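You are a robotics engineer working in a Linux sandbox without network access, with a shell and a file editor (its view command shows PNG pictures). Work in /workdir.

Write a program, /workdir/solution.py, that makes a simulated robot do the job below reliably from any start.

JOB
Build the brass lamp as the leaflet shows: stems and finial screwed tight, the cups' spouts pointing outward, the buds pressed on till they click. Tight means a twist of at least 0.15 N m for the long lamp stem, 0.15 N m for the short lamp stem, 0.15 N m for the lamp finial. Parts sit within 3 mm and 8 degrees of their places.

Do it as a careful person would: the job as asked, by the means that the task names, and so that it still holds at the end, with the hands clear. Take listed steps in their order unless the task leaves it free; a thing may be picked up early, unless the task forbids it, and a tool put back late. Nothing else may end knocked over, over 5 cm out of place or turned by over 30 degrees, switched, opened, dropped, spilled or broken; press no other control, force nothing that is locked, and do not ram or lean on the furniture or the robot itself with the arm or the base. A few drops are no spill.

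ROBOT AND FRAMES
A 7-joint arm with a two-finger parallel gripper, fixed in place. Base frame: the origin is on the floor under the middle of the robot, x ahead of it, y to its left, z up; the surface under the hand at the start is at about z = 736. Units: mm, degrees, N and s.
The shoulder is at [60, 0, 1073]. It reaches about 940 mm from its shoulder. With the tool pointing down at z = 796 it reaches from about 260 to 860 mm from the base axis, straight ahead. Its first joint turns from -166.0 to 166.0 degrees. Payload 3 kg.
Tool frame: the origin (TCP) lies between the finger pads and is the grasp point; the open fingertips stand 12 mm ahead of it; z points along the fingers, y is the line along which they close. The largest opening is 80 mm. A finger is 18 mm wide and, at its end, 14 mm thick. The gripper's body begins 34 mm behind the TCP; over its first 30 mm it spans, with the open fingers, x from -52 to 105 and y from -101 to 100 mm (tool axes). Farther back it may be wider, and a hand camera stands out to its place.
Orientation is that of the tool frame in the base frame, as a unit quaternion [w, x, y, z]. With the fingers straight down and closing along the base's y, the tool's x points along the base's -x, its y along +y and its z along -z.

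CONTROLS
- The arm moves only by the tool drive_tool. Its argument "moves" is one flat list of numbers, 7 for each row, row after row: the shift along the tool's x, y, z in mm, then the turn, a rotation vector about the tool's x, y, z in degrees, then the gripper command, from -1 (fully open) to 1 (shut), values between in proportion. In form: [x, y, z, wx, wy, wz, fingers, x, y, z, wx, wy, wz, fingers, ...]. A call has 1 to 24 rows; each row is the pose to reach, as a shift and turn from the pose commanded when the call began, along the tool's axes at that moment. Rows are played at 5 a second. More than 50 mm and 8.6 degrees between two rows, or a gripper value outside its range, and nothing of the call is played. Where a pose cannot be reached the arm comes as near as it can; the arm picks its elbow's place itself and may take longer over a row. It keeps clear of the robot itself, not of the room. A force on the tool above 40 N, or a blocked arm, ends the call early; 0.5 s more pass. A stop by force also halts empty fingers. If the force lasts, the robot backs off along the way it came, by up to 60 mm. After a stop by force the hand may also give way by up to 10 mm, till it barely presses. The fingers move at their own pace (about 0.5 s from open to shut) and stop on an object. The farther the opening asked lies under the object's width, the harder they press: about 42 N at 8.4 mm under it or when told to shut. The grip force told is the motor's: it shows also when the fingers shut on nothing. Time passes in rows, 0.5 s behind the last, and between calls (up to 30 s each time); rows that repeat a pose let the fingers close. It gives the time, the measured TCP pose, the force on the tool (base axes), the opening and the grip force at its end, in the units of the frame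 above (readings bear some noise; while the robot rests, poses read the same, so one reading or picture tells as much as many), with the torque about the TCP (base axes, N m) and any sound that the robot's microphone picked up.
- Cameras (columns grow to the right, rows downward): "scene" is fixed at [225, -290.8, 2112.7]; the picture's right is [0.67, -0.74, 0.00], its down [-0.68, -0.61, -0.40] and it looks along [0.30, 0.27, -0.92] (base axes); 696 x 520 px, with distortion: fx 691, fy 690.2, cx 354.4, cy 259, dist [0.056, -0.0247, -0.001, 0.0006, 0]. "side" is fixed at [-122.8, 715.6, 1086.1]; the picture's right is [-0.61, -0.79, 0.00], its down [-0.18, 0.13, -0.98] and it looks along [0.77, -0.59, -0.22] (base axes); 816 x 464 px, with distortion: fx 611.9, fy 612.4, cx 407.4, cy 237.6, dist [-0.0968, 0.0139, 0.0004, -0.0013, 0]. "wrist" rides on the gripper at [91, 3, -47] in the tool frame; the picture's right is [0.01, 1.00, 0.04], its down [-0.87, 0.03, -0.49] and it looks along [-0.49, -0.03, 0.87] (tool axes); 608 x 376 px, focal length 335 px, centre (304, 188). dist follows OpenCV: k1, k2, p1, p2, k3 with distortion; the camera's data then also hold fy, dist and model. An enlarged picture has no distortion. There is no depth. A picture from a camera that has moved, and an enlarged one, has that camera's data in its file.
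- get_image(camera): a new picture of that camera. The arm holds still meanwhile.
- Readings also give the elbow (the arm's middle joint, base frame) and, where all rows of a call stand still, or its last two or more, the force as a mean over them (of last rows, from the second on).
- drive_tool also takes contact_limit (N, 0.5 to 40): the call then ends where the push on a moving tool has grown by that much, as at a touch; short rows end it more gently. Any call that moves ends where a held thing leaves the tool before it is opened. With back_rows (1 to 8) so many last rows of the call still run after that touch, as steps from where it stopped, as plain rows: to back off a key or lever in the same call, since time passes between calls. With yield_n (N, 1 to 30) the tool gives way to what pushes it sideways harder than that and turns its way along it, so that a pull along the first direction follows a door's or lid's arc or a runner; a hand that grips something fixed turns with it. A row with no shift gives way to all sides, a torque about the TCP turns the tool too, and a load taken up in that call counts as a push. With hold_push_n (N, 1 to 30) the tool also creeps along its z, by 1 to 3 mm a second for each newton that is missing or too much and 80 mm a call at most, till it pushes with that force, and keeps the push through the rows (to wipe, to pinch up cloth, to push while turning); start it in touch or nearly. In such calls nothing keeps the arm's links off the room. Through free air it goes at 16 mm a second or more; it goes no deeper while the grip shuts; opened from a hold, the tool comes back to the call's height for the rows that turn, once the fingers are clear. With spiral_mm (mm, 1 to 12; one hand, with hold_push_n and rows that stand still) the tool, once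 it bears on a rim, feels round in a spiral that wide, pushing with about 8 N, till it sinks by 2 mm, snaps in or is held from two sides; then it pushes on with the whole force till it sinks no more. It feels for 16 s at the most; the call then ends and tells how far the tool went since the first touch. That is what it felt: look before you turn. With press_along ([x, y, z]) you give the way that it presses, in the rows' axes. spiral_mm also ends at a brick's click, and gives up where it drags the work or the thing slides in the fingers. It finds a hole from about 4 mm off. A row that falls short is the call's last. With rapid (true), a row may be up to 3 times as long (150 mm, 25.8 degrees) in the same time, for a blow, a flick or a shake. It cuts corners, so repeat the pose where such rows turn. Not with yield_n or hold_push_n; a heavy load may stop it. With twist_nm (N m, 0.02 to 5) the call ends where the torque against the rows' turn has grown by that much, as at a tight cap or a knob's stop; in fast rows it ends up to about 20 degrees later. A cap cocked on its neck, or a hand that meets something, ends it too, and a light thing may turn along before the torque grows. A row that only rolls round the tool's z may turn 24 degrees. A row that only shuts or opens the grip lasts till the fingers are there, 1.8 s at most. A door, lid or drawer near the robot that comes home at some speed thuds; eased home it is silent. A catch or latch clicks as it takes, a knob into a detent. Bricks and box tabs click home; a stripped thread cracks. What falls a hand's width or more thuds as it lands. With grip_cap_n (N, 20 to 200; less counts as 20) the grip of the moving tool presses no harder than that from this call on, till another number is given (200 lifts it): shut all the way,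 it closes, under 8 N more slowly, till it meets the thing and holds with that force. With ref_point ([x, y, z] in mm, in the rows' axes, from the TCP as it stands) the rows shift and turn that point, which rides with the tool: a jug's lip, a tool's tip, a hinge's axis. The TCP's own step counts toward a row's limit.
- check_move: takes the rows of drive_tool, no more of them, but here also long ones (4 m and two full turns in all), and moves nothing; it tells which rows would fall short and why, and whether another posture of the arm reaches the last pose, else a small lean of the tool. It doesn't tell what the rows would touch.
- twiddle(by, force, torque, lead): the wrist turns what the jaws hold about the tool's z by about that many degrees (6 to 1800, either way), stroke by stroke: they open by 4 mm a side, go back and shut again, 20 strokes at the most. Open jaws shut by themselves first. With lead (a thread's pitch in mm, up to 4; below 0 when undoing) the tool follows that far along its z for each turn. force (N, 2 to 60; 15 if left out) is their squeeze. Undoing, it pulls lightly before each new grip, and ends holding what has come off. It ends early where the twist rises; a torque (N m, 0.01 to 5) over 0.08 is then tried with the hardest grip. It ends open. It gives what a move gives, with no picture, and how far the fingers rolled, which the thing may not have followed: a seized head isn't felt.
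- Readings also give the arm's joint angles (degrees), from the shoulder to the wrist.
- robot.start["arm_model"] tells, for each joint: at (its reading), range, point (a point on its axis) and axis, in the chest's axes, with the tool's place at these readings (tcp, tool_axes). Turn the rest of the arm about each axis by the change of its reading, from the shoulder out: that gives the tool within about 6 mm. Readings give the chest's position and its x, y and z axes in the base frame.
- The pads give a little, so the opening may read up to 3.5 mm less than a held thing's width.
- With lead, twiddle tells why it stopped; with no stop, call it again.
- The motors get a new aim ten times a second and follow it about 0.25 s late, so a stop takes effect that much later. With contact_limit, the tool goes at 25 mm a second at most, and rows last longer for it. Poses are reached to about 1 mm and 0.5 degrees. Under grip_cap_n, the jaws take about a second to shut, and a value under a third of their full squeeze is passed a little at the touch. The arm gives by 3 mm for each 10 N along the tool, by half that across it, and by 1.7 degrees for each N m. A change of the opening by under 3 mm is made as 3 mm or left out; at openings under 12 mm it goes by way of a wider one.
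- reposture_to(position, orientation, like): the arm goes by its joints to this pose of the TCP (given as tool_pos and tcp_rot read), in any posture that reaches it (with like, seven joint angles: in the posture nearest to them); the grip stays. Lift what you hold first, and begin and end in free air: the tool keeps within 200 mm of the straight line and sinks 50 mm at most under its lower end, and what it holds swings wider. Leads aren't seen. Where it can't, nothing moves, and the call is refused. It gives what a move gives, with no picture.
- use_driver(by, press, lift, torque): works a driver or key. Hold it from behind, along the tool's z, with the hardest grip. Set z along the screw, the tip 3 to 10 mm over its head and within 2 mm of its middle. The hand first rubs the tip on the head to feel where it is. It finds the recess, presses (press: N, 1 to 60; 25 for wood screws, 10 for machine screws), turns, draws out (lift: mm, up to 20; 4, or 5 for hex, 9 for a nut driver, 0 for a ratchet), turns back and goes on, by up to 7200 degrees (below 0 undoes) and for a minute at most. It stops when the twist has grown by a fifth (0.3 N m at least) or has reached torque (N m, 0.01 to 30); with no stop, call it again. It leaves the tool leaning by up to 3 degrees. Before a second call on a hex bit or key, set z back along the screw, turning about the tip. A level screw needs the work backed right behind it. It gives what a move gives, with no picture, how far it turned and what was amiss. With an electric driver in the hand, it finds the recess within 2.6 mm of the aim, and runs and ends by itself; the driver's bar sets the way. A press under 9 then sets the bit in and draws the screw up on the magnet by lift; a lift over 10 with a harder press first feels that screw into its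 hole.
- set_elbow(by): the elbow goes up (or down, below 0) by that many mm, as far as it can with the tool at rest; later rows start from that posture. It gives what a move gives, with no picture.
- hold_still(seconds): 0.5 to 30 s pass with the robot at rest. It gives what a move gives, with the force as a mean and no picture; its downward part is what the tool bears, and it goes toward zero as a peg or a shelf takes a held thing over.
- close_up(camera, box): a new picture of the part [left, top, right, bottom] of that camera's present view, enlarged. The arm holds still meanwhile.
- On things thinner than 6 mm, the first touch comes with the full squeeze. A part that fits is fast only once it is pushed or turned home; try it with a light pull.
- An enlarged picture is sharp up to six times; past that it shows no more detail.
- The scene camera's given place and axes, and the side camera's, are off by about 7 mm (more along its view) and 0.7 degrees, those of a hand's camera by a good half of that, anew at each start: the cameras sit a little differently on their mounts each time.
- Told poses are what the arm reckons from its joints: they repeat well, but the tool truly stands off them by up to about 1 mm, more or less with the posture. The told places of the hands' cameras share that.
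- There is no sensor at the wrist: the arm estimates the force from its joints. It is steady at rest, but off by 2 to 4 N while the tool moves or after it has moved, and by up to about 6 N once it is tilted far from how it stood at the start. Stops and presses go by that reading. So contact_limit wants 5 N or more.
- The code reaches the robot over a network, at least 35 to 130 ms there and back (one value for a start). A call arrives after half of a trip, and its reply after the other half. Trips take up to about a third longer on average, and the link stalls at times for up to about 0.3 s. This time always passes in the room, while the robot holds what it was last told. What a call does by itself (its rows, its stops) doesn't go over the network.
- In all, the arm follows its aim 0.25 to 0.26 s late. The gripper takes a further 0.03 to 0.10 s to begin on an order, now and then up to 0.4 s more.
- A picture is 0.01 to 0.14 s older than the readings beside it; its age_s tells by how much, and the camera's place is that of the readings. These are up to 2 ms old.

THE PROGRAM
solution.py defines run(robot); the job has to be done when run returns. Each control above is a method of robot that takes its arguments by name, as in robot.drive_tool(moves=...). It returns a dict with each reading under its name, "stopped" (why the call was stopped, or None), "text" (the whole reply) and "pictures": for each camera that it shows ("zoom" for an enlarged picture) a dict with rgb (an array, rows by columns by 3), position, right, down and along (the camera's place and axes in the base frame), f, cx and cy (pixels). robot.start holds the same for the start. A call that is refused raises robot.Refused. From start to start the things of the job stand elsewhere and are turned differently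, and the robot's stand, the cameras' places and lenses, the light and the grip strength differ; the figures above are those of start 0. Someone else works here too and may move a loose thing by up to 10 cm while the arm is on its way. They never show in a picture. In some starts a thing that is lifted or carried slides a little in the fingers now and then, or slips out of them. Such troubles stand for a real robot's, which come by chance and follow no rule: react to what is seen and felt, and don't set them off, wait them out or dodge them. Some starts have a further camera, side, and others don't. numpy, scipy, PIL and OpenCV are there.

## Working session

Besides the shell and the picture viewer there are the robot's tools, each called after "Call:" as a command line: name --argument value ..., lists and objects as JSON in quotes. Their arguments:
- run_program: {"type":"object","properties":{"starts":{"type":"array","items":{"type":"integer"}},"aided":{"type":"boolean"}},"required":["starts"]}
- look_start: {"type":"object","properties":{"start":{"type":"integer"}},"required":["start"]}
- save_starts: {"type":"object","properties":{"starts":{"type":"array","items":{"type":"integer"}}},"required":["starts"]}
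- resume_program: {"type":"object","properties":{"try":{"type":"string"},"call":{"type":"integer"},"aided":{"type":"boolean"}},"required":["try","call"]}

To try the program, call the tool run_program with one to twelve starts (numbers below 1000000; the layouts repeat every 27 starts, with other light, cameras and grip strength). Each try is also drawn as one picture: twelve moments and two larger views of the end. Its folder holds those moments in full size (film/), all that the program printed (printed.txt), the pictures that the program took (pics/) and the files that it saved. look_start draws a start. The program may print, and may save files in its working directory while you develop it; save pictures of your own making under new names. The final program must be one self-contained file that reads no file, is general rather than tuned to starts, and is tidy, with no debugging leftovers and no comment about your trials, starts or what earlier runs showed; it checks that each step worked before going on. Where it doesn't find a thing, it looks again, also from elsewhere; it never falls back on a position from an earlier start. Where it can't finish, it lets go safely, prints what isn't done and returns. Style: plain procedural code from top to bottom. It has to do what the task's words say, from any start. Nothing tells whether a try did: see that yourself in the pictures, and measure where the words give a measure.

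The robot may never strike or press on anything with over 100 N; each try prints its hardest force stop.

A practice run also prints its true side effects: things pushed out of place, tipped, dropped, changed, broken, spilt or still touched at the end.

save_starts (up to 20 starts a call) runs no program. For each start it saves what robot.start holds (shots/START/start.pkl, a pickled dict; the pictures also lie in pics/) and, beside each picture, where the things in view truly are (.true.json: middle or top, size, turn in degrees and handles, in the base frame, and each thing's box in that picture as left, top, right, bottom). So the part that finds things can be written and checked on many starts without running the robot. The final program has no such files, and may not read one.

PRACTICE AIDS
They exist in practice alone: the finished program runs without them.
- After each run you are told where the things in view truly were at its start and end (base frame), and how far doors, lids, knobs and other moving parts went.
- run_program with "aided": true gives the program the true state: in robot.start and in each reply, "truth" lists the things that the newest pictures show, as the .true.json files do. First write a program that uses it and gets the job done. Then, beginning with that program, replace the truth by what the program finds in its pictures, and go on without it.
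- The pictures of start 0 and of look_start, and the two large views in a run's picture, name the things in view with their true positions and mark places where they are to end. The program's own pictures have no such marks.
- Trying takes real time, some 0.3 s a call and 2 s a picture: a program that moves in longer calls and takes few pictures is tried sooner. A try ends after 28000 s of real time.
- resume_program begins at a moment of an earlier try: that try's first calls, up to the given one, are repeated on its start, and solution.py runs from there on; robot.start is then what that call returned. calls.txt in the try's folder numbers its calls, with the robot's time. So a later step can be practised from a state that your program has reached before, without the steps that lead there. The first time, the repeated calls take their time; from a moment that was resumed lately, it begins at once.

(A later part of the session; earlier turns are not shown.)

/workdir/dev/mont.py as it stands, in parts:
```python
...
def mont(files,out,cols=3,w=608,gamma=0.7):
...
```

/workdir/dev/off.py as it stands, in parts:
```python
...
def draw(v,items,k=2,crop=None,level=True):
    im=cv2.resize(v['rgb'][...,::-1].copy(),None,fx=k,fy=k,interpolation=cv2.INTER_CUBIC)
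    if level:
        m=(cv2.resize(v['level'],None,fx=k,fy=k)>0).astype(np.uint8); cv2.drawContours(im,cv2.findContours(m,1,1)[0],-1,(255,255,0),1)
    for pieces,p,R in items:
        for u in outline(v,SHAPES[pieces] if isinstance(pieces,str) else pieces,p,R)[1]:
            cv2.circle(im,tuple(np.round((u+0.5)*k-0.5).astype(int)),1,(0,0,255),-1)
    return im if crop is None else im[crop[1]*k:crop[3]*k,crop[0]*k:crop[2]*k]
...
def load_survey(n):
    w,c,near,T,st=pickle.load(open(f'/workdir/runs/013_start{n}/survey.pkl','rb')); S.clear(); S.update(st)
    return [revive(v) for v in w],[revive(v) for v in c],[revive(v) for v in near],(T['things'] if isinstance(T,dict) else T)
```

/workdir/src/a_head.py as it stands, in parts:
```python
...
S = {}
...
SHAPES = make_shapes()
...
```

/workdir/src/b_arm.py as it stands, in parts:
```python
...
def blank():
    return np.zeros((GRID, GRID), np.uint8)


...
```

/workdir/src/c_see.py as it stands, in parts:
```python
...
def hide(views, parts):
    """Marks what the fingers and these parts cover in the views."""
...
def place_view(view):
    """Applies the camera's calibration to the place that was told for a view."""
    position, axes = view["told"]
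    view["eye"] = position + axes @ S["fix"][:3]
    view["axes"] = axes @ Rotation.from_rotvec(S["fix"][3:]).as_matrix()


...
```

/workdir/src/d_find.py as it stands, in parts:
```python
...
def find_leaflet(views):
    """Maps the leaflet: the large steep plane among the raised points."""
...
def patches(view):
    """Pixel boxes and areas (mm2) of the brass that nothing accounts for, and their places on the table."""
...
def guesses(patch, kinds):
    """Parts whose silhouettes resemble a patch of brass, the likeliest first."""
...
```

```bash
cd /workdir && cat src/d_find.py; cat dev/x5.py dev/devlib.py dev/build.py dev/off.py dev/t4.py
```

```text
# ---------------------------------------------------------------- finding things

def blueness(rgb):
    soft = cv2.GaussianBlur(np.asarray(rgb, np.float32), (0, 0), 0.8)
    return np.log((soft[..., 2] + 4) / (soft[..., 0] + 4))


def mat_bearings(picture):
    """The directions, right and left, between which the scene camera shows the blue mats."""
    view = {"eye": np.array(picture["position"], float), "f": picture["f"],
            "axes": np.column_stack([picture["right"], picture["down"], picture["along"]]),
            "centre": np.array([picture["cx"], picture["cy"]])}
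    blue = blueness(picture["rgb"])
    mask = cv2.erode((blue > np.median(blue) + 0.5).astype(np.uint8), disc(3))
    points = onto_plane(view, np.argwhere(mask)[:, ::-1], S["table"])
    points = points[(reach_of(points) > 330) & (reach_of(points) < 950)]
    return np.percentile(bearing(points), [2, 98]) if len(points) > 100 else bearing(S["p"]) + np.array([-25, 25])


def from_above(view, image, height):
    """An image of a view, laid on the map as if it showed the level at this height over the table."""
    origin = np.append(S["shoulder"][:2] - GRID / 2 * CELL, S["table"] + height)
    lens = np.array([[view["f"], 0, view["centre"][0]], [0, view["f"], view["centre"][1]], [0, 0, 1]])
    homography = lens @ view["axes"].T @ np.column_stack([[CELL, 0, 0], [0, CELL, 0], origin - view["eye"]])
    return cv2.warpPerspective(image.astype(np.float32), homography, (GRID, GRID),
                               flags=cv2.INTER_LINEAR | cv2.WARP_INVERSE_MAP)


def find_mats(views):
    """Maps the mats, and the pegs that stand on them, as far as the views show them."""
    seen, blue, marked = np.zeros((3, GRID, GRID), np.float32)
    for view in views:
        bare = 1 - (cv2.dilate((view["level"] > 0).astype(np.uint8), disc(2)) | view["fingers"])
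        mat = (blueness(view["rgb"]) > S["mat tone"]).astype(np.uint8)
        weight = from_above(view, bare, MAT_HEIGHT) * from_above(view, bare, 0) * view["axes"][2, 2] ** 4
        seen += weight
        blue += weight * np.minimum(from_above(view, mat, MAT_HEIGHT), from_above(view, mat, 0))
        light = view["rgb"][..., 2]
        contrast = np.abs(cv2.GaussianBlur(light, (0, 0), 1) / (cv2.medianBlur(light, 15) + 0.1) - 1)
        marked += weight * from_above(view, contrast * cv2.erode(mat * bare, disc(3)), MAT_HEIGHT + 3)
    fresh = seen > 0.1
    S["blue"][fresh] = (blue > 0.6 * seen)[fresh]
    S["pegs"][fresh] = (marked > 0.07 * seen + 0.03)[fresh]
    S["floor"] = blank()
    solid = cv2.morphologyEx(S["blue"], cv2.MORPH_OPEN, disc(3))
    for edge in cv2.findContours(solid, cv2.RETR_EXTERNAL, cv2.CHAIN_APPROX_SIMPLE)[0]:
        if cv2.contourArea(edge) * CELL ** 2 > 15000 and np.linalg.norm(edge.mean((0, 1)) - GRID / 2) * CELL < 900:
            cv2.fillConvexPoly(S["floor"], np.round(cv2.boxPoints(cv2.minAreaRect(edge))).astype(np.int32), MAT_HEIGHT)


def raised_points(views):
    """Points above the table, from features that neighbouring views share."""
    sift = cv2.SIFT_create(contrastThreshold=0.012)
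    features = []
    for view in views:
        grey = cv2.normalize(cv2.cvtColor(view["rgb"], cv2.COLOR_RGB2GRAY), None, 0, 255, cv2.NORM_MINMAX)
        keys, codes = sift.detectAndCompute(grey, 1 - cv2.dilate(view["fingers"], disc(6)))
        if len(keys) > 1:
            rays = rays_of(view, np.array([key.pt for key in keys]))
            features.append((view["eye"], unit(rays), codes))
    points = [np.zeros((0, 3))]
    for (eye, rays, codes), (other_eye, other_rays, other_codes) in zip(features, features[1:]):
        matches = cv2.BFMatcher(crossCheck=True).match(codes, other_codes)
        a, b = rays[[m.queryIdx for m in matches]], other_rays[[m.trainIdx for m in matches]]
        across = np.cross(a, b)
        distance = (np.cross(other_eye - eye, b) * across).sum(1) / (across ** 2).sum(1)
        meet = (np.abs(unit(across) @ (other_eye - eye)) < 3) & (distance > 200) & (distance < 1000)
        points.append((eye + a * distance[:, None])[meet])
    points = np.vstack(points)
    return points[points[:, 2] > S["table"] + 20]


def find_leaflet(views):
    """Maps the leaflet: the large steep plane among the raised points."""
    points = raised_points(views)
    if len(points) < 30:
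        return
    trios = points[np.random.default_rng(0).integers(len(points), size=(3000, 3))]
    normals = unit(np.cross(trios[:, 1] - trios[:, 0], trios[:, 2] - trios[:, 0]) + 1e-9)
    on_plane = np.abs(normals @ points.T - (normals * trios[:, 0]).sum(1, keepdims=True)) < 8
    sheet = points[on_plane[np.argmax(on_plane.sum(1) * (np.abs(normals[:, 2]) < 0.75))]]
    sheet = sheet[(np.linalg.norm(sheet[:, None] - sheet, axis=2) < 50).sum(1) > 5]
    if len(sheet) < 25:
        return
    middle = sheet.mean(0)
    normal = np.linalg.svd(sheet - middle, full_matrices=False)[2][2]
    normal *= np.sign(normal @ (S["shoulder"] - middle))
    along = unit(np.cross(UP, normal))
    slope = np.cross(normal, along) / np.cross(normal, along)[2]
    spread = (sheet - middle) @ along
    edge = middle + np.outer([spread.min() - 30, spread.max() + 30], along) + slope * (S["table"] - middle[2])
    behind = edge + 250 * np.cross(UP, along)
    S["leaflet"] = stamped([np.vstack([edge + z * slope + 6 * UP, behind]) for z in range(0, 270, 6)])
    #D S["dbg"] = (len(points), len(sheet), np.degrees(np.arcsin(normal[2])), np.ptp(spread), edge)


def resting_turns(kind):
    """Lists of the ways in which a part may rest: one list for each side that it can rest on."""
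    sweep, step = {"branch": (72, 6), "bowl": (72, 18), "cup": (360, 20)}.get(kind, (1, 1))
    if kind == "lamp" and len(S["built"]) > 3:
        sweep, step = 72, 6
    sides = [[turn("z", yaw) for yaw in range(0, sweep, step)]]
    if kind in ("long stem", "short stem", "finial", "bud"):
        sides.append([turn("ZY", [yaw, 90]) for yaw in range(0, 360, 15)])
    if kind == "cup":
        sides.append([turn("ZY", [yaw, 180]) for yaw in range(0, 360, 20)])
    return sides


def patches(view):
    """Pixel boxes and areas (mm2) of the brass that nothing accounts for, and their places on the table."""
    mask = cv2.morphologyEx((view["level"] > 0) & (1 - view["hidden"]), cv2.MORPH_OPEN, disc(1))
    found = []
    for x, y, w, h, area in cv2.connectedComponentsWithStats(mask)[2][1:]:
        pixel = np.array([x + w / 2, y + h / 2])
        place = onto_plane(view, pixel, S["table"] + 13)
        scale = (place - view["eye"]) @ view["axes"][:, 2] / view["f"]
        size = max(w, h) * scale
        if area > 30 and area * scale ** 2 > 90 and size < 500 and reach_of(place) < 980:
            if at_cells(S["leaflet"], place) < 25:
                found.append({"view": view, "pixel": pixel, "place": place, "scale": scale, "size": size,
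                              "area": area * scale ** 2, "whole": shows(view, place, 0.4 * size + 2)})
    return found


def guesses(patch, kinds):
    """Parts whose silhouettes resemble a patch of brass, the likeliest first."""
    view = patch["view"]
    grain = max(0.7, patch["size"] / 70)
    zoom, side = patch["scale"] / grain, int((1.5 * patch["size"] + 24) / grain)
    offset = side / 2 - zoom * patch["pixel"]
    evidence = np.sign(view["level"]) * (1 - view["hidden"])
    evidence = cv2.warpAffine(evidence, np.column_stack([zoom * np.eye(2), offset]), (side, side))
    window = dict(view, f=view["f"] * zoom, centre=zoom * view["centre"] + offset, level=evidence)
    found = []
    for kind in kinds:
        for turns in resting_turns(kind):
            tried = []
            for R in turns:
                part = {"kind": kind, "p": np.zeros(3), "R": R}
                part["p"][2] = S["table"] + at_cells(S["floor"], patch["place"]) - points_of(part)[:, 2].min()
                middle = middle_of(part)
                part["p"] += onto_plane(view, patch["pixel"], middle[2]) - middle
                mask = silhouette(window, SHAPES[kind], part["p"], R)
                if not 0.25 < mask.sum() * grain ** 2 / patch["area"] < 2.2:
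                    break
                outer = cv2.dilate(mask, disc(3)) - mask
                inner = mask - cv2.erode(mask, disc(3))
                template = (mask / mask.sum() + inner / max(inner.sum(), 1)) / 4 - outer / max(outer.sum(), 1) / 2
                x, y, w, h = cv2.boundingRect(outer | mask)
                scores = cv2.matchTemplate(evidence, template[y:y + h, x:x + w].astype(np.float32), cv2.TM_CCORR)
                _, score, _, corner = cv2.minMaxLoc(scores)
                part["p"] += onto_plane(window, np.subtract(corner, (x, y)) + side / 2, middle[2]) - middle_of(part)
                tried.append(dict(part, score=score))
            tried.sort(key=lambda part: -part["score"])
            found += tried[:1] + [part for part in tried if angle_between(part["R"], tried[0]["R"]) > 100][:1]
    return sorted(found, key=lambda part: -part["score"])


def refit(part, views, reaches=(6, 4, 3, 3, 2, 2, 1.5)):
    """The part as the views show it, level on the table or a mat if that suits them, with its score."""
    pieces = SHAPES[part["kind"]]
    p, R = fit(pieces, part["p"], part["R"], views, FREE, reaches)
    side = 90 * round(tilt_of(R) / 90)
    if side == 90 and part["kind"] != "cup":
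        R = turn("ZY", [heading(R[:, 2]), tilt_of(R)])
    best = dict(part, p=p, R=R)
    best["score"] = agreement(best, views)
    if abs(tilt_of(R) - side) < (25 if part["kind"] == "bud" else 0 if side == 90 else 12):
        level = dict(part, p=p, R=turn("ZY", [heading(R[:, 1]) - 90, side]))
        level["p"] = p + middle_of(best) - middle_of(level)
        height = points_of(level)[:, 2].min() - S["table"]
        level["p"][2] += MAT_HEIGHT * (height > MAT_HEIGHT / 2) - height
        level["p"], level["R"] = fit(pieces, level["p"], level["R"], views, RESTING, (3, 2, 1.5))
        level["score"] = agreement(level, views)
        if level["score"] > best["score"] - 0.06:
            best = level
    return best


def best_views(point, views):
    showing = [view for view in views if shows(view, point, 5)]
    return sorted(showing, key=lambda view: np.linalg.norm(point - view["eye"]) / view["f"])[:5]


def take_stock(views):
    """Brings the list of loose parts up to date. Gives the places of brass that it can't make out."""
    for part in list(S["parts"]):
        showing = best_views(middle_of(part), views)
        hide(showing, everything_but(part))
        if len(showing) > 1 and not covered(part, showing):
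            part.update(refit(part, showing, (3, 2, 1.5)))
            if part["score"] < 0.6:
                forget(part)
    hide(views, everything_but(None))
    waiting = [patch for view in views for patch in patches(view) if confirmed(patch, views)]
    waiting.sort(key=lambda patch: (not patch["whole"], patch["scale"] / patch["size"]))
    puzzles = []
    for patch in waiting:
        showing = best_views(patch["place"], views)
        hide(showing + [patch["view"]], everything_but(None))
        for rest in patches(patch["view"]):
            tries = sum(np.linalg.norm(place - rest["place"]) < 25 for place in puzzles)
            if np.linalg.norm(rest["place"] - patch["place"]) > patch["size"] / 2 or tries > 2:
                continue
            part = recognise(rest, showing, PARTS)
            if part:
                S["parts"].append(part)
            else:
                puzzles.append(rest["place"])
    return [place for place in puzzles
            if all(np.linalg.norm(points_of(part) - place, axis=1).min() > 20 for part in everything_but(None))]


def recognise(patch, views, kinds):
    """The part that a patch of brass shows, if at least two views bear it out."""
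    likely = guesses(patch, kinds)
    fitted = [refit(part, views) for part in likely[:5] if part["score"] > max(0.45, likely[0]["score"] - 0.13)]
    fitted = [part for part in fitted if part["score"] > 0.62 and not covered(part, views)]
    #D S.setdefault("tried", []).append([(p["kind"], round(tilt_of(p["R"])), round(float(p["score"]), 2)) for p in fitted] or (patch["place"].round(), [(p["kind"], round(p["score"], 2)) for p in likely[:2]]))
    return max(fitted, key=lambda part: part["score"] - 0.05 * (tilt_of(part["R"]) > 135), default=None)


def confirmed(patch, views):
    """Whether most views of its place show brass there."""
    votes = []
    for view in best_views(patch["place"], views):
        x, y = project(view, patch["place"]).astype(int)
        r = int((6 + patch["size"] / 4) * view["f"] / np.linalg.norm(patch["place"] - view["eye"]))
        window = np.s_[max(y - r, 0):y + r + 1, max(x - r, 0):x + r + 1]
        if not view["fingers"][y, x]:
            votes.append(((view["level"][window] > 0) & (view["hidden"][window] == 0)).mean() > 0.08)
    return len(votes) > 0 and np.mean(votes) > 0.55


def covered(part, views):
    """Whether fewer than two views show the better half of a part."""
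    masks = [silhouette(view, SHAPES[part["kind"]], part["p"], part["R"]) for view in views]
    return sum(2 * int((mask & view["hidden"]).sum()) < mask.sum() for mask, view in zip(masks, views)) < 2


def everything_but(part):
    return [other for other in S["parts"] + [S["lamp"]] if other and other is not part]


def forget(part):
    S["parts"] = [other for other in S["parts"] if other is not part]


def find_lamp(views):
    """Looks for the lamp, as far as it is built, anywhere in the views."""
    hide(views, [])
    large = sorted((patch for view in views for patch in patches(view) if patch["area"] > 7000),
                   key=lambda patch: (not patch["whole"], patch["scale"]))
    likely = [part for patch in large[:8] for part in guesses(patch, ["lamp"])[:1]]
    best = max(likely, key=lambda part: part["score"], default=None)
    if not best or best["score"] < 0.55:
        return False
    p, R = fit(SHAPES["lamp"], best["p"], best["R"], best_views(best["p"], views), UPRIGHT, (16, 12, 8, 6, 4, 3))
    S["lamp"] = dict(best, p=p, R=R)
    return True


def table_point(azimuth, reach):
    return np.append(S["shoulder"][:2], S["table"]) + reach * toward(azimuth)


def go_and_look(target, pitch, distance, around=0, points=None):
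    """Looks at a place from a direction, from farther off where need be. Gives a list of one view or none."""
    R = hand_down(bearing(target) + 180 + around, tilt_of(S["mount"][1]) - pitch)
    for extra in (0, 45, 90):
        p = aim(target, R, distance + extra)
        if arm_fits(p, R)[1][0] and headroom(placed(np.vstack([HAND, *finger_blocks(80, 0)]), p, R), 21) > 25:
            travel(p, R)
            return [look(points, 15)]
    return []


def look_over(targets):
    """Views of some places on the table, the nearest place first."""
    targets, views, last = list(targets), [], S["p"]
    while targets:
        last = targets.pop(int(np.argmin([np.linalg.norm(target - last) for target in targets])))
        views += go_and_look(last, np.interp(reach_of(last), [400, 590, 750, 900], [5, 20, 33, 50]), 300)
    return views


def lookouts(near_mats):
    """Places, a picture's overlap apart, that lie this near to the mats or between them."""
    targets = np.array([table_point(azimuth, reach) for reach in (420, 580, 740)
                        for azimuth in bearing(S["lamp"]["p"]) + np.degrees(np.arange(-4.5, 5) * 160 / reach)])
    return targets[at_cells(S["off mats"], targets) < near_mats]
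def run(robot):
    S.update(heard="",held=None,parts=[],bumps=[],lamp=None,table=740.,jaws=80)
    begin(robot); S.update(floor=blank(),fixtures=blank(),walls=blank()); draw_map()
    a0,a1=mat_bearings(robot.start["pictures"]["scene"]); log(a0,a1)
    A=np.linspace(a0+10,a1-10,6)
    if abs(bearing(S["p"])-a0)>abs(bearing(S["p"])-a1): A=A[::-1]
    wide=[v for a in A for v in go_and_look(table_point(a,730),52,490)]
    T=robot.start["truth"]; T=T["things"] if isinstance(T,dict) else T
    F=(truth("foot","side" if S["sidecam"] else "scene") or truth("foot","scene"))[0]; F=np.array([*F[0][:2],F[3][0]]); T=S["robot"].truth
    S["lamp"]={"kind":"foot","p":F,"R":np.eye(3)}; draw_map(); V=[]
    for around,pitch,d in ((0,48,260),(-75,33,220),(0,4,240),(0,33,380),(80,10,230),(160,33,220)):
        V+=go_and_look(F,pitch,d,around,points_of(S["lamp"]))
    F,_=fit(SHAPES["foot"],F,np.eye(3),V,UPRIGHT,(12,10,8,6,4,3,2,1.5,1.5),True); S["table"]=F[2]; S["lamp"]["p"]=F
    log("foot",F,len(V),S["fix"][:3],np.degrees(S["fix"][3:]))
    pts=[]
    for v in wide:
        place_view(v); b=blueness(v["rgb"]); m=cv2.erode((b>0.55).astype(np.uint8),disc(3)); P=onto_plane(v,np.argwhere(m)[:,::-1],F[2]+8); pts.append(P[reach_of(P)<950])
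    S["off mats"]=distance_to(stamped([np.vstack(pts)]))
    near=look_over(lookouts(70))
    slim=lambda V:[{k:x for k,x in v.items() if k not in("tone","level","hidden")} for v in V]
    pickle.dump((slim(wide),slim(V),slim(near),T,{k:v for k,v in S.items() if k not in("robot","map","floor","fixtures","walls","off mats")}),open("survey.pkl","wb"))


# ======== development only
import pickle, time, traceback
_LOG = open("log.txt", "w", buffering=1)
np.set_printoptions(precision=2, suppress=True, linewidth=200)
def log(*a):
    print(*a, file=_LOG)
class _Spy:
    def __init__(s, robot): s._r = robot; s.start = robot.start; s.Refused = robot.Refused; s.n = globals().get("CALL0", 0); s.truth = robot.start.get("truth")
    def __getattr__(s, name):
        def call(**kw):
            a = {k: v for k, v in kw.items() if k != "moves"}
            if "moves" in kw: a["n"] = len(kw["moves"]) // 7; a["to"] = [round(v, 1) for v in kw["moves"][-7:]]
            try: r = getattr(s._r, name)(**kw)
            except s._r.Refused as e:
                log("   REFUSED", name, a, e); raise
            s.n += 1
            if r.get("stopped"): r = dict(r, stopped=r["stopped"].replace("the force on the tool changed by as much as was asked; the commanded pose now lies on the row's line, as far along as","TOUCH"))
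            if "box" in a: a["box"] = [int(v) for v in a["box"]]
            if "truth" in r: s.truth = r["truth"]
            skip = ("text", "pictures", "chest position", "chest axes", "elbow", "truth", "tcp_rot", "joints allow a turn about the tool's z of", "taken")
            short = {"tool_pos": "p", "ft_force": "F", "mean force": "mF", "wrist_torque": "T", "opening": "op", "grasp_force": "gf", "joint angles": "q", "clock": "t"}
            log(f"  #{s.n} {name}", " ".join(f"{k}={v}" for k, v in a.items()).replace(", ", ","), "->", " ".join(f"{short.get(k, k)}={[int(x) for x in v] if k == 'joint angles' else v}" for k, v in r.items() if k not in skip and v is not None and "of its own" not in k and not k.startswith("stopped in")).replace(", ", ","))
            return r
        return call
NAMES = {"lamp foot": "foot", "round drip dish": "dish", "five-armed lamp branch": "branch", "five-lipped oil bowl": "bowl", "spouted oil cup": "cup", "long lamp stem": "long stem", "short lamp stem": "short stem", "lamp finial": "finial", "lamp bud": "bud"}
def truth(kind, cam=None):
    if cam: S["robot"].get_image(camera=cam)
    t = S["robot"].truth
    t = t["things"] if isinstance(t, dict) else t
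    return [(x["centre"], x["yaw"], x["tilt"], x["foot_top_z"], {k: v for k, v in x.items() if k not in ("name", "centre", "size", "yaw", "tilt", "foot_top_z", "box")}) for x in t if NAMES.get(x["name"]) == kind]
def side(P, size=120):
    c = S["sidecam"]; d = np.asarray(P, float) - c["position"]; z = d @ c["along"]
    u = np.array([d @ c["right"], d @ c["down"]]) / z * c["f"] + [c["cx"], c["cy"]]; h = size / 2 / z * c["f"]
    S["robot"].close_up(camera="side", box=np.clip([u[0] - h, u[1] - h, u[0] + h, u[1] + h], 0, [816, 464, 816, 464]).tolist())
def begin(robot):
    S["robot"] = _Spy(robot); note(robot.start)
    if "STATE" in globals():
        S.update(pickle.loads(STATE)); note(robot.start); return
    learn_arm(robot.start); learn_camera(robot.start["pictures"]["wrist"]); S["jaws"] = 80
    S["sidecam"] = {k: v for k, v in robot.start["pictures"].get("side", {}).items() if k != "rgb"}
def checkpoint():
    n = S["robot"].n
    pickle.dump({k: v for k, v in S.items() if k != "robot"}, open(f"state_{n}.pkl", "wb")); log("CHECKPOINT", n)
"""build.py [extra.py ...] [--state runs/X/state_N.pkl]"""
import sys,glob,re
a=sys.argv[1:]; state=None
if '--state' in a: i=a.index('--state'); state=a[i+1]; a=a[:i]+a[i+2:]
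t=''.join(open(f).read() for f in sorted(glob.glob('/workdir/src/*.py')))
if a:
    if state: t+=f"\nSTATE={open(state,'rb').read()!r}\nCALL0={re.findall(r'state_(\d+)',state)[0]}\n"
    t+=open('/workdir/dev/devlib.py').read()+''.join(open('/workdir/dev/'+f).read() for f in a)
    t=re.sub(r'^(\s*)#D ',r'\1',t,flags=re.M)
else:
    t=re.sub(r'^\s*#D .*\n','',t,flags=re.M)
compile(t,'solution.py','exec'); open('/workdir/solution.py','w').write(t)
"""offline helpers: from off import *"""
import glob,json,pickle,sys,time
import re
log=lambda *a:None
for f in sorted(glob.glob('/workdir/src/*.py')): exec(compile(re.sub(r'(?m)^( *)#D ',r'\1',open(f).read()),f,'exec'))
from mont import mont
np.set_printoptions(precision=2,suppress=True,linewidth=200)
def load_state(f): S.update(pickle.load(open(f,'rb')))
def load_view(run,n,opening=80):
    f=glob.glob(f'/workdir/runs/{run:03d}_*/pics/{n:03d}_*.png')[0]; j=json.load(open(f[:-3]+'json'))
    j['rgb']=cv2.imread(f)[...,::-1]
    A=Rotation.from_matrix(np.column_stack([j['right'],j['down'],j['along']])).as_matrix()
    S['R']=A@S['mount'][1].T; S['p']=np.array(j['position'])-S['R']@S['mount'][0]; S['opening']=opening
    return make_view(j)
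def draw(v,items,k=2,crop=None,level=True):
    im=cv2.resize(v['rgb'][...,::-1].copy(),None,fx=k,fy=k,interpolation=cv2.INTER_CUBIC)
    if level:
        m=(cv2.resize(v['level'],None,fx=k,fy=k)>0).astype(np.uint8); cv2.drawContours(im,cv2.findContours(m,1,1)[0],-1,(255,255,0),1)
    for pieces,p,R in items:
        for u in outline(v,SHAPES[pieces] if isinstance(pieces,str) else pieces,p,R)[1]:
            cv2.circle(im,tuple(np.round((u+0.5)*k-0.5).astype(int)),1,(0,0,255),-1)
    return im if crop is None else im[crop[1]*k:crop[3]*k,crop[0]*k:crop[2]*k]
NAMES = {"lamp foot": "foot", "round drip dish": "dish", "five-armed lamp branch": "branch", "five-lipped oil bowl": "bowl", "spouted oil cup": "cup", "long lamp stem": "long stem", "short lamp stem": "short stem", "lamp finial": "finial", "lamp bud": "bud"}
def revive(v):
    S['p'],S['R']=v['tool']; A=v['told'][1]
    return make_view(dict(rgb=v['rgb'],position=v['told'][0],right=A[:,0],down=A[:,1],along=A[:,2],f=v['f'],cx=v['centre'][0]+.5,cy=v['centre'][1]+.5))
def load_survey(n):
    w,c,near,T,st=pickle.load(open(f'/workdir/runs/013_start{n}/survey.pkl','rb')); S.clear(); S.update(st)
    return [revive(v) for v in w],[revive(v) for v in c],[revive(v) for v in near],(T['things'] if isinstance(T,dict) else T)
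from off import *
ims=[]
for n in map(int,sys.argv[1:]):
    w,c,near,T=load_survey(n); F=S['lamp']['p']; t0=time.time()
    S.update(floor=blank(),leaflet=blank(),blue=blank(),pegs=blank(),built=[0],parts=[]); SHAPES['lamp']=SHAPES['foot']
    fix=S['fix']; S['fix']=fix*0; S['table']=740.; [place_view(v) for v in w]
    find_leaflet(w); ok=find_lamp(w); print(n,'lamp',ok,S['lamp']['p']-F,round(S['lamp']['score'],2),S['dbg'][:4])
    S['fix']=fix; S['table']=F[2]; S['lamp']['p']=F; [place_view(v) for v in w]
    b=np.concatenate([blueness(v['rgb'])[(v['level']<0)&(v['fingers']==0)] for v in near]); S['mat tone']=np.percentile(b,[30,90]).mean()
    find_leaflet(w); t1=time.time(); find_mats(w+near); t2=time.time(); pz=take_stock(w+near); t3=time.time()
    print('  blue',np.percentile(b,[30,90]),'leaf',np.array(S['dbg'][2:4]),'times',np.diff([t0,t1,t2,t3]),'puzzles',np.array(pz).round().tolist(),len(S['parts']),len(S['tried']))
    out=[]
    for p in S['parts']:
        m=middle_of(p); cand=[t for t in T if NAMES.get(t['name'])==p['kind']]
        t=min(cand,key=lambda t:np.linalg.norm(t['centre']-m)); d=np.linalg.norm(t['centre']-m)
        out.append(f"{p['kind'][:4]} {p['score']:.2f} d{d:.0f} t{tilt_of(p['R']):.0f}/{t['tilt']}")
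    print('  ','; '.join(out))
    if len(sys.argv)==2: print(*S['tried'],sep='\n')
    acc=np.zeros((GRID,GRID,3),np.float32); wt=np.zeros((GRID,GRID),np.float32)+1e-6
    for v in near: k=from_above(v,1-v['fingers'],8); acc+=k[...,None]*from_above(v,v['rgb'][...,::-1],8); wt+=k
    im=np.clip(acc/wt[...,None],0,255).astype(np.uint8)
    for m,col in ((S['floor'],(0,255,0)),(S['leaflet'],(0,0,255)),(S['pegs'],(0,0,255)),(stamped([x for p in S['parts'] for x in pieces_of(p)]),(255,255,255))): cv2.drawContours(im,cv2.findContours(m,0,1)[0],-1,col,1)
    c0=cells(F+60*toward(bearing(F))); M=cv2.getRotationMatrix2D(tuple(c0),float(bearing(F)+90),1); M[:,2]+=np.array([400,220])-c0
    ims.append(cv2.warpAffine(im,M,(800,440))[:,::-1])
    pickle.dump(dict(S),open(f'../tmp/stock{n}.pkl','wb'))
mont(ims,'../tmp/m.png',2,800)
```

```bash
cd /workdir && cat dev/x1.py dev/x2.py dev/x3.py dev/x4.py dev/mont.py; ls runs; ls shots/0 shots/0/pics 2>/dev/null | head -30
```

```text
def run(robot):
    begin(robot); S["table"]=736.
    F=calib(np.array([646,102,736.])); S["table"]=F[2]; S["F"]=F
    spot=np.array([450,60,F[2]])
    for yaw,lean in [(270,0),(270,-25),(270,25),(270,45),(270,52)]:
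        R=hand_down(yaw,lean); S["jaws"]=20
        goto(spot+22*UP,R,F[2]+70); line(spot+20*UP,R,rest=2)
        line(spot+5*UP,R,step=1,contact_limit=6); note(S["robot"].hold_still(seconds=0.5)); log("touch",lean,S["p"][2]-F[2],S["force"])
        side(S["p"]+20*UP,100)
    checkpoint()
    S["jaws"]=40
    D=np.array([790,-85,744.]); Rt=hand_down(az(D)+180)
    D,_=measure("dish",D,np.eye(3),Rt,UPRIGHT,D+17*UP)
    line(D+30*UP,Rt); line(D+17*UP,Rt,step=5); settle(D+17*UP,Rt); set_jaws(0)
    held=S["R"].T@(D-S["p"]); log("held",held)
    line(D+100*UP,Rt)
    Rt=hand_down(az(F)+180); goto(F+(66+17+12)*UP,Rt); settle(F+(66+17+12)*UP,Rt); look(); side(F+70*UP)
    line(F+(40+17-3)*UP,Rt,step=3,contact_limit=7); log("dish z",S["p"][2]-17-F[2]); side(F+70*UP)
    set_jaws(40); line(F+150*UP,Rt); log(truth("dish","side"),truth("foot"))
    checkpoint()
    L=np.array([543,286,759.]); best=None
    Rt=hand_down(az(L)+180); goto(aim(L,Rt,250),Rt); v=look(L+box((-50,50),(-50,50),(0,)))
    def cover(y):
        R=turn("ZY",[y,90]); return (v["level"][silhouette(v,SHAPES["long stem"],L-45.5*R[:,2],R)>0]>0).mean()
    y=max(range(0,360,6),key=cover); R=turn("ZY",[y,90]); p=L-45.5*R[:,2]
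    Rt=hand_down(y+180,40); S["jaws"]=44
    p,R=measure("long stem",p,R,Rt,FREE,p+32*R[:,2])
    Rt=hand_down(heading(R[:,2])+180,40); g=p+33*R[:,2]+2*UP
    line(g-20*Rt[:,2],Rt); line(g,Rt,step=5); settle(g,Rt); set_jaws(0); side(g)
    hp,hR=S["R"].T@(p-S["p"]),S["R"].T@R; hp[1]=0
    line(g+100*UP,Rt)
    Rt=hand_down(200,-50); log("axis",Rt@hR[:,2]); q=spot-Rt@hp
    log("camera low",(q+Rt@np.array([98,0,-47.]))[2]-F[2],inverse(q,Rt))
    Rt=hand_down(110,-42); q=spot-Rt@hp+2*UP
    log("camera low",(q+Rt@np.array([98,0,-47.]))[2]-F[2],inverse(q,Rt))
    goto(q+10*UP,Rt); look(); line(q-3*UP,Rt,step=2,contact_limit=6); log("set",S["p"]-q); side(q,160)
    set_jaws(50); side(q,160); line(S["p"]-50*Rt[:,2],Rt); log(truth("long stem","side"))
    S["spot"]=spot
    checkpoint()
def raw(poses,**o):
    p0,R0=S["aim"]; rows=[]
    for p,R in poses: rows+=[*(R0.T@(p-p0)),*Rotation.from_matrix(R0.T@R).as_rotvec(degrees=True),1-S["jaws"]/40]
    r=note(S["robot"].drive_tool(moves=[float(v) for v in rows],**o)); S["aim"]=(p,R)
    log("      ERR",S["p"]-p,Rotation.from_matrix(S["R"]@R.T).as_rotvec(degrees=True)); return r
def run(robot):
    begin(robot); F=S["F"]; rb=S["robot"]
    line(S["p"]+100*UP)
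    L=np.array([451,58,F[2]]); Rt=hand_down(az(L)+180); S["jaws"]=44
    L,_=measure("long stem",L,np.eye(3),Rt,UPRIGHT,L+62*UP)
    S["aim"]=(S["p"],S["R"]); c=S["p"].copy()
    rng=np.random.default_rng(0)
    for k in range(4):
        d=np.r_[rng.uniform(-25,25,2),20]
        raw([(c+d,Rt)]); raw([(c,Rt)]); raw([(c,Rt)]); raw([(c,Rt)]*5)
        raw([(c+d,Rt)]); raw([(c+d*s,Rt) for s in (0.5,0.2,0.08,0.03,0.01,0)])
        raw([(c+[0.4,0,0],Rt)]); raw([(c+[0.4,0.4,0],Rt)]); raw([(c+[0.4,0.4,-z],Rt) for z in (2,4,6)])
    g=L+62*UP
    line(g,Rt,step=15,rest=1); set_jaws(0); side(g,150)
    log("held",S["R"].T@(L-S["p"]))
    Rt=hand_down(az(F)+180); line(g+100*UP); goto(F+(66+62+8)*UP,Rt,F[2]+165); settle(F+(66+62+8)*UP,Rt); look(); side(F+90*UP)
    checkpoint()
    line(F+(55+62)*UP,Rt,step=1.5,contact_limit=7); log("stem z",S["p"][2]-62-F[2]); side(F+90*UP); look()
    checkpoint()
    for k in range(6):
        r=note(rb.twiddle(by=1800,lead=1.25,torque=0.25)); log(r["text"][:700]); side(F+90*UP); log(truth("long stem","side"),truth("foot"),truth("dish"))
        if r["stopped"]: break
    checkpoint()
def run(robot):
    begin(robot); F=S["F"]; rb=S["robot"]; S["aim"]=(S["p"],S["R"])
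    r=play([S["aim"]],rest=4,hold_push_n=10,spiral_mm=3); log("stem z",S["p"][2]-62-F[2]); side(F+70*UP,80)
    log(truth("long stem","side"))
    set_jaws(36); log(truth("long stem","side")); side(F+70*UP,80)
    p,R=S["aim"]
    def roll(by,step=22,dz=0,**o):
        p,R=S["aim"]; n=int(abs(by)/step)+1
        return play([(p-dz*UP*(k+1)/n,R@turn("z",by*(k+1)/n)) for k in range(n)],**o)
    roll(-170)
    for k in range(9):
        set_jaws(0)
        for h in range(2):
            r=roll(140,dz=140/360*1.25,twist_nm=0.3)
            if r["stopped"]: break
        log(truth("long stem","side"),truth("foot"))
        if r["stopped"]: break
        set_jaws(36); side(F+70*UP,80); roll(-140); roll(-140)
    set_jaws(36); roll(-S["q"][6]-60); set_jaws(0)
    for k in range(14):
        roll(4,rest=2); log(truth("long stem","side")[0][1],truth("foot")[0][1],heading(S["R"][:,0]))
def yawscan(kind,p,period):
    Rt=hand_down(az(p)+180); goto(aim(p,Rt,250),Rt,S["table"]+260); v=look(p+box((-1,1),(-1,1),(0,))*(85 if kind=="branch" else 35))
    def cover(y): return (v["level"][silhouette(v,SHAPES[kind],p,turn("z",y))>0]>0).mean()
    return turn("z",max(range(0,period,4),key=cover))
def pick(kind,p,R,Rt,h,jaws):
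    S["jaws"]=jaws
    p,R=measure(kind,p,R,Rt,UPRIGHT,p+h*UP); g=p+h*UP
    line(g+25*UP,Rt); line(g,Rt,step=10); settle(g,Rt); set_jaws(0); hp=S["R"].T@(p-S["p"]); log("held",hp); side(g,120)
    line(g+100*UP); look(); return p,R
def put(at,Rt,h,top,name):
    F=S["F"]; a=np.r_[at[:2],F[2]+top+h+4]
    goto(a+20*UP,Rt,F[2]+260+h); line(a,Rt,step=10); settle(a,Rt); look(); side(at,100)
    line(at+(h-2)*UP,Rt,step=2.5,contact_limit=7); log(name,"touch at",S["p"][2]-h-at[2])
    if S["p"][2]-h-at[2]>2.5 and name!="bud":
        play([S["aim"]],rest=4,hold_push_n=8,spiral_mm=3); log(name,"spiral",S["p"]-h*UP-at)
    side(at,100)
def run(robot):
    begin(robot); F=S["F"]=np.array([644.9,101.2,S["F"][2]]); rb=S["robot"]; note(robot.start); S["jaws"]=40
    line(S["p"]+100*UP)
    a=S["by"]+72*round((az(F)+180-S["by"])/72); Rb=turn("z",a)
    V=[]
    for ry in (140,220):
        Rt=hand_down(az(F)+ry,0); goto(aim(F+125*UP,Rt,300),Rt,F[2]+280); V.append(look(points_of("branch",F+115*UP,Rb)))
    best=max((fit(SHAPES["branch"],F+115*UP,turn("z",a+d),V,UPRIGHT) for d in range(-36,36,6)),key=lambda x:agreement(SHAPES["branch"],*x,V,1))
    Bp,Rb=best; a=heading(Rb[:,0]); log("branch",Bp-F,a,S["by"]); pin=np.r_[(Bp+72*Rb[:,0])[:2],F[2]]; S["pin"]=pin; S["a"]=a
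    C=np.array([498,-118,F[2]]); R=yawscan("cup",C,360)
    line(S["p"]+60*UP); C,R=pick("cup",C,R,hand_down(heading(R[:,0])),15,56)
    Rt=hand_down(a); put(pin+125.8*UP,Rt,15,145,"cup"); set_jaws(52); line(S["p"]+130*UP); log(truth("cup","side"))
    checkpoint()
    D=np.array([717,-111,F[2]+8]); pick("bud",D,np.eye(3),hand_down(az(D)+180),17.5,30)
    put(pin+136.8*UP,Rt,17.5,145,"bud")
    checkpoint()
    for n in (10,15,20,25,30):
        r=play([S["aim"]],rest=6,hold_push_n=n); log("bud",S["p"][2]-17.5-F[2],truth("bud","side")[:4]); side(pin+145*UP,60)
        if "click" in r["text"]: log(r["text"]); break
    set_jaws(30); line(S["p"]+130*UP); side(pin+145*UP,60); log(truth("bud","side"),truth("foot"))
    checkpoint()
import sys,cv2,numpy as np,glob,os
def mont(files,out,cols=3,w=608,gamma=0.7):
    ims=[]
    for f in files:
        im=cv2.imread(f) if isinstance(f,str) else f
        im=(255*(im/255.)**gamma).astype(np.uint8)
        im=cv2.resize(im,(w,int(im.shape[0]*w/im.shape[1])),interpolation=cv2.INTER_AREA)
        if isinstance(f,str): cv2.putText(im,os.path.basename(f)[:-4],(4,16),0,0.5,(0,255,255),1)
        ims.append(im)
    h=max(i.shape[0] for i in ims)
    ims=[np.pad(i,((0,h-i.shape[0]),(0,0),(0,0))) for i in ims]
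    while len(ims)%cols: ims.append(ims[0]*0)
    cv2.imwrite(out,np.vstack([np.hstack(ims[i:i+cols]) for i in range(0,len(ims),cols)]))
if __name__=='__main__':
    run=glob.glob(f'/workdir/runs/{int(sys.argv[1]):03d}_*')[0]
    cols=int(sys.argv[2]); w=int(sys.argv[3]); fs=[]
    for a in sys.argv[4:]:
        lo,*hi=a.split('-'); hi=hi[0] if hi else lo
        for i in range(int(lo),int(hi)+1): fs+=sorted(glob.glob(f'{run}/pics/{i:03d}_*.png'))
    mont(fs,'/workdir/tmp/m.png',cols,w)
003_start0
004_start0
005_start0
006_start5
007_start15
007_start21
007_start26
008_start0
009_start0
010_start0
011_start0
012_start0
013_start18
013_start2
013_start21
013_start24
013_start4
013_start7
shots/0:
pics
start.pkl

shots/0/pics:
000_scene.json
000_scene.png
000_scene.true.json
000_side.json
000_side.png
000_side.true.json
000_wrist.json
000_wrist.png
000_wrist.true.json
```

View /workdir/start0/pics/000_scene.png

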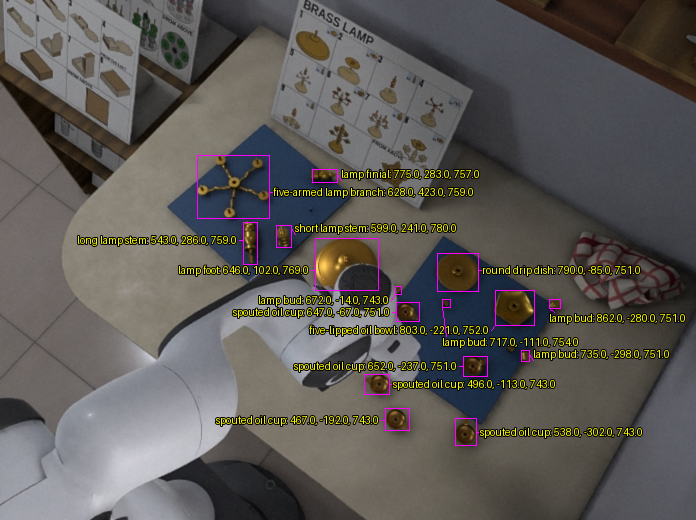

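View /workdir/start0/pics/000_side.png

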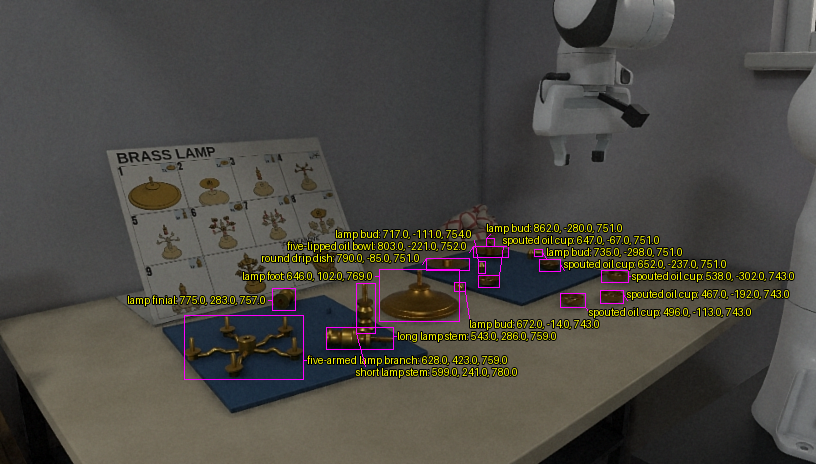

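```bash
cd /workdir/dev && cat > t5.py <<'E'
from off import *
ims=[]
for n in map(int,sys.argv[1:]):
    w,c,near,T=load_survey(n); F=S['lamp']['p']; t0=time.time()
    S.update(floor=blank(),leaflet=blank(),blue=blank(),pegs=blank(),built=[0],parts=[]); SHAPES['lamp']=SHAPES['foot']
    fix=S['fix']; S['fix']=fix*0; S['table']=740.; [place_view(v) for v in w]
    find_leaflet(w); hide(w,[])
    print(n,F)
    for i,v in enumerate(w):
        for p in patches(v):
            if p['area']>5000:
                g=guesses(p,['lamp'])
                print('  ',i,p['place'].round(),int(p['area']),p['whole'],round(p['scale'],2),[(round(x['score'],2),(x['p']-F).round()) for x in g])
    ims+=[draw(v,[],1) for v in w]
mont(ims,'../tmp/m.png',3,608)
E
python3 t5.py 7 2
```

```text
7 [595.44  56.44 739.16]
   0 [606.  48. 753.] 8753 False 0.93 [(0.46, array([-2., -5., -2.]))]
   1 [590.  54. 753.] 11391 False 0.95 [(0.54, array([-6., -3., -2.]))]
   2 [578.  52. 753.] 11809 True 0.96 [(0.52, array([11., -1., -2.]))]
   3 [579.  53. 753.] 11855 True 0.95 [(0.54, array([12., -0., -2.]))]
   4 [588.  53. 753.] 11966 False 0.93 [(0.55, array([-6., -3., -2.]))]
   5 [599.  69. 753.] 8894 False 0.9 [(0.42, array([-0.,  1., -2.]))]
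2 [ 537.51 -364.26  740.86]
   0 [ 531. -306.  753.] 14414 False 1.09 [(0.56, array([ 14., -11.,  -3.]))]
   0 [811. 228. 753.] 9202 True 1.48 [(0.22, array([275., 599.,  -3.]))]
   1 [ 528. -354.  753.] 11308 True 1.19 [(0.6, array([ 13., -10.,  -3.]))]
   2 [ 529. -354.  753.] 10892 True 1.24 [(0.61, array([12., -8., -3.]))]
   2 [771. -73. 753.] 5101 True 1.37 []
   3 [ 531. -354.  753.] 10961 True 1.23 [(0.62, array([16., -7., -3.]))]
   4 [ 531. -353.  753.] 11400 True 1.18 [(0.62, array([15., -7., -3.]))]
   5 [ 531. -352.  753.] 12369 True 1.09 [(0.62, array([18., -7., -3.]))]
```

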